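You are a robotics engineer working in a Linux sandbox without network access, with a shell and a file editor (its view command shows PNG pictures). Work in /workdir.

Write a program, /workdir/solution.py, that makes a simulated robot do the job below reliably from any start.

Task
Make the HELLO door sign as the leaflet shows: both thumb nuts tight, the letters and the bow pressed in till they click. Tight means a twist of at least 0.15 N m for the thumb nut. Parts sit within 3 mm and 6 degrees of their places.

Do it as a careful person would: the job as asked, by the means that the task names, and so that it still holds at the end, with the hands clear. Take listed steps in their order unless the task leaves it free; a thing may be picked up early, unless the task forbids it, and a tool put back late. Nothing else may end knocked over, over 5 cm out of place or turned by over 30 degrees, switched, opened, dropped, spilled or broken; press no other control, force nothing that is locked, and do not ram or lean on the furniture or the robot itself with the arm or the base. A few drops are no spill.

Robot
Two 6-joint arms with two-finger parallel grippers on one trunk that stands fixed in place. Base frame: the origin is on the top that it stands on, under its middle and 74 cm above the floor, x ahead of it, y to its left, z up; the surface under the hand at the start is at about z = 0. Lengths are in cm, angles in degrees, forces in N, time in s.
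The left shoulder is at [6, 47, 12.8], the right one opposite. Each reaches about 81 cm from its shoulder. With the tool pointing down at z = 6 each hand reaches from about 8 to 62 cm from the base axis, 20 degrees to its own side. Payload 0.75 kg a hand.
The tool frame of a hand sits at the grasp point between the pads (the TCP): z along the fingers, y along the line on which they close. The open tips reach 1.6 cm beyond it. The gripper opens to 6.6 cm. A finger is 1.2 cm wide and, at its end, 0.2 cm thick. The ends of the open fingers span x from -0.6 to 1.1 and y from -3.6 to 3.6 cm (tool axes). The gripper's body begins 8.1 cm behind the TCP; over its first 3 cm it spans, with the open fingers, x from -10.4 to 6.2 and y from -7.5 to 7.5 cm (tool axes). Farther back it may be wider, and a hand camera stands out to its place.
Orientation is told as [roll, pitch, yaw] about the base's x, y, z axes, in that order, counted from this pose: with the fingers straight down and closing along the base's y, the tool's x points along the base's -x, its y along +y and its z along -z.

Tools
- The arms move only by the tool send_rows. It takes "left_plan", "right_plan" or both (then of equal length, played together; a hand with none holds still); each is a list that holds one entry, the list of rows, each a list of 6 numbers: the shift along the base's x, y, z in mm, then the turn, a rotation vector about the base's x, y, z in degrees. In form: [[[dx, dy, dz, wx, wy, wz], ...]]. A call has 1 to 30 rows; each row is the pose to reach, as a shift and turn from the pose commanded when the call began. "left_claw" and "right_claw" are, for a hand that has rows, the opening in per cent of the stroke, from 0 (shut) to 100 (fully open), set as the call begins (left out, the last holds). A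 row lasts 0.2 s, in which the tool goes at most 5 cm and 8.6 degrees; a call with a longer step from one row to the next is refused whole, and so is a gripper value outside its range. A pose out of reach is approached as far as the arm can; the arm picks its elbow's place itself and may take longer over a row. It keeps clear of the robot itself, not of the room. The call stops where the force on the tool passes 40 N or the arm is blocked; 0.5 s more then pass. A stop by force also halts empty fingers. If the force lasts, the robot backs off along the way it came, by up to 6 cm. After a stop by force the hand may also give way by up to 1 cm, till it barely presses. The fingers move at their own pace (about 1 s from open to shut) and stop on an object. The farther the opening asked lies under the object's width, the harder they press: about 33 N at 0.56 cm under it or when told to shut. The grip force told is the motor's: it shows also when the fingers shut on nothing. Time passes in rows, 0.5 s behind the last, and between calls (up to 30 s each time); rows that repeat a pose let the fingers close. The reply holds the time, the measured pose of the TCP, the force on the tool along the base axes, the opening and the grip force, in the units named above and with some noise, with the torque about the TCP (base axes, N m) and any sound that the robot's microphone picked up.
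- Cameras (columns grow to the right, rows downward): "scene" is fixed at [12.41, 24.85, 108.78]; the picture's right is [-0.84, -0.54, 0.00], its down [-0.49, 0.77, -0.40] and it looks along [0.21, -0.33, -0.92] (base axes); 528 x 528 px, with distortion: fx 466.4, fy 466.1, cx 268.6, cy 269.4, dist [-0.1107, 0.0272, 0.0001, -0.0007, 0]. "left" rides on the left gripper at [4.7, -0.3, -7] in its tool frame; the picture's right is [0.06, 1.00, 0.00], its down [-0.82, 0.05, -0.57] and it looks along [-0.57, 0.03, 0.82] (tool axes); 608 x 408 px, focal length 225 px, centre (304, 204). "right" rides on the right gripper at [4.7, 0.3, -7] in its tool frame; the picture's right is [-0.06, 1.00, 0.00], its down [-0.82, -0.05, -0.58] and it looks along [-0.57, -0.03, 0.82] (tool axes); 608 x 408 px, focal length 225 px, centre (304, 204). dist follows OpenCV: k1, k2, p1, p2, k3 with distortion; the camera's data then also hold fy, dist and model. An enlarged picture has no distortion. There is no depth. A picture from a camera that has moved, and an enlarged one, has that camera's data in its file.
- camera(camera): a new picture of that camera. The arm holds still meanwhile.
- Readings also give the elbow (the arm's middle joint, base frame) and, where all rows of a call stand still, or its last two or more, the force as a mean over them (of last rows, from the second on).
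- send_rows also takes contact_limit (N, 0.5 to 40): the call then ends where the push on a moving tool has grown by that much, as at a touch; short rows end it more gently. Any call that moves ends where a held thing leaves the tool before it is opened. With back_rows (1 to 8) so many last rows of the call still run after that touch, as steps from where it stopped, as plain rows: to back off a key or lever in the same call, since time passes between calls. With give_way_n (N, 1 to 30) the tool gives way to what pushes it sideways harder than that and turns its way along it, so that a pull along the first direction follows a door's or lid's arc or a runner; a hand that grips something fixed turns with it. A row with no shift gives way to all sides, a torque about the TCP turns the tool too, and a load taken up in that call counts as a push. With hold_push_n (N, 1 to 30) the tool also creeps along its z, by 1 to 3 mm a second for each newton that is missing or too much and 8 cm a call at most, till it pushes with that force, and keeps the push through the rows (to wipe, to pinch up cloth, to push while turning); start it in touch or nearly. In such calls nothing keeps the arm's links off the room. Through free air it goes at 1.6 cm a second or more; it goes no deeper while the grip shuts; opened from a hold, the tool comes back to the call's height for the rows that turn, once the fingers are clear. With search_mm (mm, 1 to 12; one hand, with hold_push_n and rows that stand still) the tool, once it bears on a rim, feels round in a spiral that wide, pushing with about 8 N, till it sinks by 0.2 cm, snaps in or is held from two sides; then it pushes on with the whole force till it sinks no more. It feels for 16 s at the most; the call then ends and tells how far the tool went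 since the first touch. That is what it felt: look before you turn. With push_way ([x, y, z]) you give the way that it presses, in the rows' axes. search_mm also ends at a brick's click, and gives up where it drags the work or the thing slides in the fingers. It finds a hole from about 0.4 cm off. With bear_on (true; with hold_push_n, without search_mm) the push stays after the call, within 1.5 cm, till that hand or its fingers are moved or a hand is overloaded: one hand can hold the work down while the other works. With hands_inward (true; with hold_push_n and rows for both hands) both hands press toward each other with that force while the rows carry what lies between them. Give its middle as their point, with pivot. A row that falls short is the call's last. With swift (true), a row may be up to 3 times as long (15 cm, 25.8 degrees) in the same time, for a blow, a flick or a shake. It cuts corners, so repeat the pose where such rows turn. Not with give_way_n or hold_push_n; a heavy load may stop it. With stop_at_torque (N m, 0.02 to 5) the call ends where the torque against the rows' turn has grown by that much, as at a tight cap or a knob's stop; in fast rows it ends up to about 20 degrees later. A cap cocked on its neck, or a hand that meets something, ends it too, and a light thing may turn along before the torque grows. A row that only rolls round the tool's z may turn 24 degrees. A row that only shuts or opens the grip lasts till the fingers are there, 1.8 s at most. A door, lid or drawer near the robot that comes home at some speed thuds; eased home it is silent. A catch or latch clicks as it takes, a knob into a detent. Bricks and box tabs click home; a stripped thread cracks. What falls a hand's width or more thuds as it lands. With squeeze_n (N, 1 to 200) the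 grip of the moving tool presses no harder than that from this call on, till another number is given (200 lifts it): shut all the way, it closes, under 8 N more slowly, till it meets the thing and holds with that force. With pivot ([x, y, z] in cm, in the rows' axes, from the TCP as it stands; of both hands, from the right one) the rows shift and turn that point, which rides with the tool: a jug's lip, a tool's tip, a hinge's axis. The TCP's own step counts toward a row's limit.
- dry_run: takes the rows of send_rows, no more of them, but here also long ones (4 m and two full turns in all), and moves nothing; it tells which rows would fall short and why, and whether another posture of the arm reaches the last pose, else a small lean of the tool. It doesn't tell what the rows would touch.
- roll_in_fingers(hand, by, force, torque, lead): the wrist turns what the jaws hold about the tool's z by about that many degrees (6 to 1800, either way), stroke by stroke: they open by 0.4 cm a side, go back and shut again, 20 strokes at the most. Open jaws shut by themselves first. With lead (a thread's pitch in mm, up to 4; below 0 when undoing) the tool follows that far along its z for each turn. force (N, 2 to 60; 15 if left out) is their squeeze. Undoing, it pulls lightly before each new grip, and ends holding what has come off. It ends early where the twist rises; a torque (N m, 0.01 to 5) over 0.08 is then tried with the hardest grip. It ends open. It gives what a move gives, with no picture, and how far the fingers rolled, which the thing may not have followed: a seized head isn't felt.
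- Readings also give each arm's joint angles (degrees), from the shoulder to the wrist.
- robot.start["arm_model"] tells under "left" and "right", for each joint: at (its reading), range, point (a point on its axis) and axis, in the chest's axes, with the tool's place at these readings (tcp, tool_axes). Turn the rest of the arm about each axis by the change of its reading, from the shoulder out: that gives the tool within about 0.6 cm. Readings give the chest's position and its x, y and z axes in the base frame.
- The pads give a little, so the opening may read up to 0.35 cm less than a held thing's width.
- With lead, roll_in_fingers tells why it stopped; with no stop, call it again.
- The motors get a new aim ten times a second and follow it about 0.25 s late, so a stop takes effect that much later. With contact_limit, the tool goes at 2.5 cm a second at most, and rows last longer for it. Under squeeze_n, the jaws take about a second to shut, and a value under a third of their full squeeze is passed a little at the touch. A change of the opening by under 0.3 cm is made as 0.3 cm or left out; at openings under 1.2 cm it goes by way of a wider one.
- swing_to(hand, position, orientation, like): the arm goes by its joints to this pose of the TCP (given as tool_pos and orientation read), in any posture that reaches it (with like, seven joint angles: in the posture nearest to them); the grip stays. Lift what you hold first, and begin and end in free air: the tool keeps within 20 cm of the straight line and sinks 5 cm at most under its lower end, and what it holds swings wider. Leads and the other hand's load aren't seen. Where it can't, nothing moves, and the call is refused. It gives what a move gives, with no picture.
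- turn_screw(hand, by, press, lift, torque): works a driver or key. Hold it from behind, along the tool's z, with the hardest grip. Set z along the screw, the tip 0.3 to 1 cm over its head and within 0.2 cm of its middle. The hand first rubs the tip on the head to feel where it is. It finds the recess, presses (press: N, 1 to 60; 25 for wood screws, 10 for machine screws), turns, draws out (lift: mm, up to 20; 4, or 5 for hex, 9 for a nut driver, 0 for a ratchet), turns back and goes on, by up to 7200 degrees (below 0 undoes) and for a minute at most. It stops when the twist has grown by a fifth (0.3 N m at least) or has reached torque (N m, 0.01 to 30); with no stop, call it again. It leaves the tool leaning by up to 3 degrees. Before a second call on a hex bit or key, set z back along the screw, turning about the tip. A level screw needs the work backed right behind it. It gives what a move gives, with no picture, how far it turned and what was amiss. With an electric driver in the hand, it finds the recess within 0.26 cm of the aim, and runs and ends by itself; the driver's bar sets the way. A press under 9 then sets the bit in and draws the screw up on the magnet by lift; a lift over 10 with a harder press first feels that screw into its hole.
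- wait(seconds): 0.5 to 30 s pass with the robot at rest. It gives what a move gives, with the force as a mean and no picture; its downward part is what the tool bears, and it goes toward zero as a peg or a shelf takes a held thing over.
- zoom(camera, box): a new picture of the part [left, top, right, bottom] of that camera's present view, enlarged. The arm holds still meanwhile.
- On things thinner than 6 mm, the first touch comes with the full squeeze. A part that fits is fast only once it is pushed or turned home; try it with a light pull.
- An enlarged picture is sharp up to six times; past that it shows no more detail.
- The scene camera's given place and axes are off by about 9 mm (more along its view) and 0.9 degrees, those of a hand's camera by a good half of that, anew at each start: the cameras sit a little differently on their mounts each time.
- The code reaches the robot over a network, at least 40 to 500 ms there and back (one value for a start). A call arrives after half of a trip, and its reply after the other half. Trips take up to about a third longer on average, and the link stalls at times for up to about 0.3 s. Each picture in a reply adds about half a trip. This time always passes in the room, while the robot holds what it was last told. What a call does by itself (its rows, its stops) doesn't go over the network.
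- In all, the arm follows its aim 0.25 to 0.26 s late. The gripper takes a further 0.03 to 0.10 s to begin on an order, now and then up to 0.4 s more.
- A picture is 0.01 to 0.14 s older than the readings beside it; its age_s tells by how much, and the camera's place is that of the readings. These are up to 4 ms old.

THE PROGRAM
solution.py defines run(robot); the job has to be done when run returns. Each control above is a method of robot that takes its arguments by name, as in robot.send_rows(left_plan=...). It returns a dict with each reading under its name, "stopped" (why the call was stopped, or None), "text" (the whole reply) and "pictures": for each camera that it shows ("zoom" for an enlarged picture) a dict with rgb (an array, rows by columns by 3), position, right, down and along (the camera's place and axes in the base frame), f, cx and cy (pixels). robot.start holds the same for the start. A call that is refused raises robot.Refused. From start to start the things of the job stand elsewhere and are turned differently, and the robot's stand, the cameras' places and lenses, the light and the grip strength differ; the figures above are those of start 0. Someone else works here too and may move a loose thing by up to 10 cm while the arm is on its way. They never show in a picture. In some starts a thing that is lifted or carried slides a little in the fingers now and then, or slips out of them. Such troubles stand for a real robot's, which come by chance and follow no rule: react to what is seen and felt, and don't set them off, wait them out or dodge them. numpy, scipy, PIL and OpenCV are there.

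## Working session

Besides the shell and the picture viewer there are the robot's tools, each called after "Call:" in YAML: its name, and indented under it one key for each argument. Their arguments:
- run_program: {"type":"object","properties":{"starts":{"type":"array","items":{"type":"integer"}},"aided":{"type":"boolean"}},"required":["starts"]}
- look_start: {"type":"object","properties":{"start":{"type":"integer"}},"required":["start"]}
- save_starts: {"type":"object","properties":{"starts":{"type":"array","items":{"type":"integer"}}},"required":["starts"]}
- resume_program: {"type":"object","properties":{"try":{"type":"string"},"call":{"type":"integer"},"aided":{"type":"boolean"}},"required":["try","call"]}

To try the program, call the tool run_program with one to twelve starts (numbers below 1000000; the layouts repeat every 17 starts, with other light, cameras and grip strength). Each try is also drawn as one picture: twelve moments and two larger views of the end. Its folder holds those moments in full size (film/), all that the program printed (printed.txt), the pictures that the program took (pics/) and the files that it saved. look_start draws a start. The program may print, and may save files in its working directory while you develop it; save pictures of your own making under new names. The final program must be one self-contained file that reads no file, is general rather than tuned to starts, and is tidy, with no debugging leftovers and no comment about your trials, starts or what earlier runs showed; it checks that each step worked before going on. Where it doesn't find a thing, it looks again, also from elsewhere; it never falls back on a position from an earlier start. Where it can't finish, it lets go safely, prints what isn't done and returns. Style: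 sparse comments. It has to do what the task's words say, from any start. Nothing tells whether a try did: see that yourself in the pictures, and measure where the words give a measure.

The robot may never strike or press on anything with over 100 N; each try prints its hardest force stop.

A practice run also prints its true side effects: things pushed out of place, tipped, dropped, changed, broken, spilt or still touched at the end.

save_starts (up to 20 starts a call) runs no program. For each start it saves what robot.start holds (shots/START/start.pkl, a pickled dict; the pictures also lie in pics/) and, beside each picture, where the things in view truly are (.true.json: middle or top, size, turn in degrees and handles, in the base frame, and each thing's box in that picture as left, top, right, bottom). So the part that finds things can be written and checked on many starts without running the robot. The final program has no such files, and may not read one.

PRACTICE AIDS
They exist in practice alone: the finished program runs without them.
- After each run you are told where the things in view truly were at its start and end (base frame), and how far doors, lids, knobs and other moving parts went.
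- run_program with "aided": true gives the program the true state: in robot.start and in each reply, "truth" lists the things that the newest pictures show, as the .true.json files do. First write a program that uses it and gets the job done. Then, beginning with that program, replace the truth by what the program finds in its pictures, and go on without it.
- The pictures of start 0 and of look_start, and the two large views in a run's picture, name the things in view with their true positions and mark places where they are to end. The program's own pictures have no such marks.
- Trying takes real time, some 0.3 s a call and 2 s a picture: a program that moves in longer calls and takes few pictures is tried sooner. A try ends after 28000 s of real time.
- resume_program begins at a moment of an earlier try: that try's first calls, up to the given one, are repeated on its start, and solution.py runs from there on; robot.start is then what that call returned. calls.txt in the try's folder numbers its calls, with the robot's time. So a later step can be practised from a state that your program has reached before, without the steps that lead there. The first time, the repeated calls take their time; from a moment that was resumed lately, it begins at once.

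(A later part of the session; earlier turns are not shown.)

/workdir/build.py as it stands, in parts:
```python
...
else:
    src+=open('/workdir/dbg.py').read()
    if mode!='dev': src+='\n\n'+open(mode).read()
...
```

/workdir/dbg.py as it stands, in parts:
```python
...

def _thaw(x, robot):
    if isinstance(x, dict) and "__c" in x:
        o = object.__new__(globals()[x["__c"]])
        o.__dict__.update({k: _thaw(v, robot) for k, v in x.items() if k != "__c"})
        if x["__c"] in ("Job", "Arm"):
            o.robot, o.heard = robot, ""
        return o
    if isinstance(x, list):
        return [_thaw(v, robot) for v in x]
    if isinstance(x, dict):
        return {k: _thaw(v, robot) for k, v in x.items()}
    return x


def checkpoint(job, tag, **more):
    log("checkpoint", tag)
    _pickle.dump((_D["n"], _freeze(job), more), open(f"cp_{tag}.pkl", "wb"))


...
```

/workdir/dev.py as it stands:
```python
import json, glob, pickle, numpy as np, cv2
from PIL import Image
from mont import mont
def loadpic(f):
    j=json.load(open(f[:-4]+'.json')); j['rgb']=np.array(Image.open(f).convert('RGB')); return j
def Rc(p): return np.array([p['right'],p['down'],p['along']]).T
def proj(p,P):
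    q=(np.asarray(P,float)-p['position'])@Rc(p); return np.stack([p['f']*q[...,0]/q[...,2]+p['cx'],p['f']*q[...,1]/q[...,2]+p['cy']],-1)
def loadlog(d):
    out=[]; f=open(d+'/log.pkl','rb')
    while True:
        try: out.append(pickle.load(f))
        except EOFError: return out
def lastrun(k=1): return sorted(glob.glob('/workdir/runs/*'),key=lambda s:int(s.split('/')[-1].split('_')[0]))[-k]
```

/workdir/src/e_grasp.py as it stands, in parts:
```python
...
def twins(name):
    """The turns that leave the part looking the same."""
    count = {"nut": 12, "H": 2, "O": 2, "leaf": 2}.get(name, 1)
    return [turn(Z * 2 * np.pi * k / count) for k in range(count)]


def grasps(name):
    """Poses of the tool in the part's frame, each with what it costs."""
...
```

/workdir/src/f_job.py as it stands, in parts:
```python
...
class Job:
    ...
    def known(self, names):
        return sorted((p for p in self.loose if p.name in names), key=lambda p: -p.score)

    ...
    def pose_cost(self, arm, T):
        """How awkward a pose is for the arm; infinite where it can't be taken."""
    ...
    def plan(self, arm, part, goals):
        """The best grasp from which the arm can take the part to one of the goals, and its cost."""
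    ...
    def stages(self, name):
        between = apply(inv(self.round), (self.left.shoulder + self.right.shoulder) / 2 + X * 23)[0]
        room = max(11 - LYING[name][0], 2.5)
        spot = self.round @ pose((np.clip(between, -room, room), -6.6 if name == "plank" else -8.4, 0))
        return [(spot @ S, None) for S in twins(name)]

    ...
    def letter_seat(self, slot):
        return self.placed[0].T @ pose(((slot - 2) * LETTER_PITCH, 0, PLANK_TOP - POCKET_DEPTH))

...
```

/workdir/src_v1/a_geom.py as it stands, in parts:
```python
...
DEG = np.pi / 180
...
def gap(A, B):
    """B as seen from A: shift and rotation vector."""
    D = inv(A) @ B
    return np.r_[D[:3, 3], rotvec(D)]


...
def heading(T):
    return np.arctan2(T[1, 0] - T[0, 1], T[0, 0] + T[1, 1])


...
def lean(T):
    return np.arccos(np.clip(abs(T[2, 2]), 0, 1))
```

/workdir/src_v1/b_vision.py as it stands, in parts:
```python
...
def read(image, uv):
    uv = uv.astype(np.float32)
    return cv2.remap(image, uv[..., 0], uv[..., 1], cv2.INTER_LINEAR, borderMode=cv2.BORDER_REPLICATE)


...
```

```bash
cd /workdir && ls runs/022_start3/cp* && cat > devj.py <<'E'
from devv import *
def log(*a): pass
def show(*a): pass
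def keep(*a,**k): pass
def trace(*a): pass
def checkpoint(*a,**k): pass
def G6(A,B): return gap(A,B)/([1]*3+[DEG]*3)
for _f in sorted(glob.glob('/workdir/src/[f-z]*.py')): exec(compile(open(_f).read(),_f,'exec'))
_s=open('/workdir/dbg.py').read(); exec(_s[_s.index('def _thaw'):_s.index('def checkpoint')])
def cp(f):
    n,job,more=pickle.load(open(f,'rb')); return _thaw(job,None),more
E
python3 - <<'E'
from devj import *
j,m=cp('runs/022_start3/cp_letter4.pkl')
for p in j.loose: print(p.name,round(p.score,2),p.middle,round(lean(p.T)/DEG),round(heading(p.T)/DEG))
p=j.known(['H'])[0]; a=j.right
print(a.offsets/DEG,a.shift,j.round[:3,3])
print(j.plan(a,p,j.stages('H'))[1],j.plan(a,p,[(j.letter_seat(0)@S,'H') for S in twins('H')])[1])
print(sorted(round(j.pose_cost(a,p.T@G),1) for G,c in grasps('H'))[:8])
j,m=cp('runs/022_start5/cp_leafed.pkl')
print([(p.name,round(p.score,2),p.middle) for p in j.loose if p.name=='bow'])
E
sed -n '/checkpoint leafed/,$p' runs/022_start5/log.txt | grep -v "^  \|known" | cut -c1-150 | tail -9
```

```text
runs/022_start3/cp_held2.pkl
runs/022_start3/cp_held4.pkl
runs/022_start3/cp_letter2.pkl
runs/022_start3/cp_letter4.pkl
runs/022_start3/cp_planked.pkl
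leaf 0.89 [38.515 22.922  2.245] 1 80
nut 0.96 [ 26.768 -46.821   1.846] 5 0
nut 0.76 [ 47.519 -56.546   1.736] 2 0
L 0.92 [ 37.021 -56.211   1.579] 2 -29
H 0.92 [ 57.082 -37.562   1.444] 16 104
E 0.95 [ 35.248 -36.073   1.563] 2 -116
[-0.718  0.07  -0.129  0.341 -0.801 -3.558] [ 0.107 -1.721  0.029] [ 38.498 -10.939   2.097]
inf inf
[inf, inf, inf, inf, inf, inf, inf, inf]
[]
[294 628s] pre-grasp bow 0.9 0.87 [-0.02 -0.01  0.06  0.39 -0.34 -0.14] 23.8 3.11
[296 631s] at grasp [ 0.02  0.04  0.07 -0.08  0.07  0.05]
[297 633s] gripped 1.48 [ 0.18 -0.11 -0.    0.5   0.5   0.12]
[299 635s] in hand bow 0.93 143 [ 0.03  0.08 -0.05  0.84 -1.41  0.51] [0.41 0.32 0.13]
[304 649s] staged [ 0.09 -0.08 -0.05  0.11  0.14  0.02]
[309 663s] inspect bow [27.44 -1.39  4.96] [('bow', 0.69, array([25.95, -1.35,  1.9 ]), 43)]
[309 663s] Traceback (most recent call last):
<run_path>.Trouble: the bow is out of reach
```

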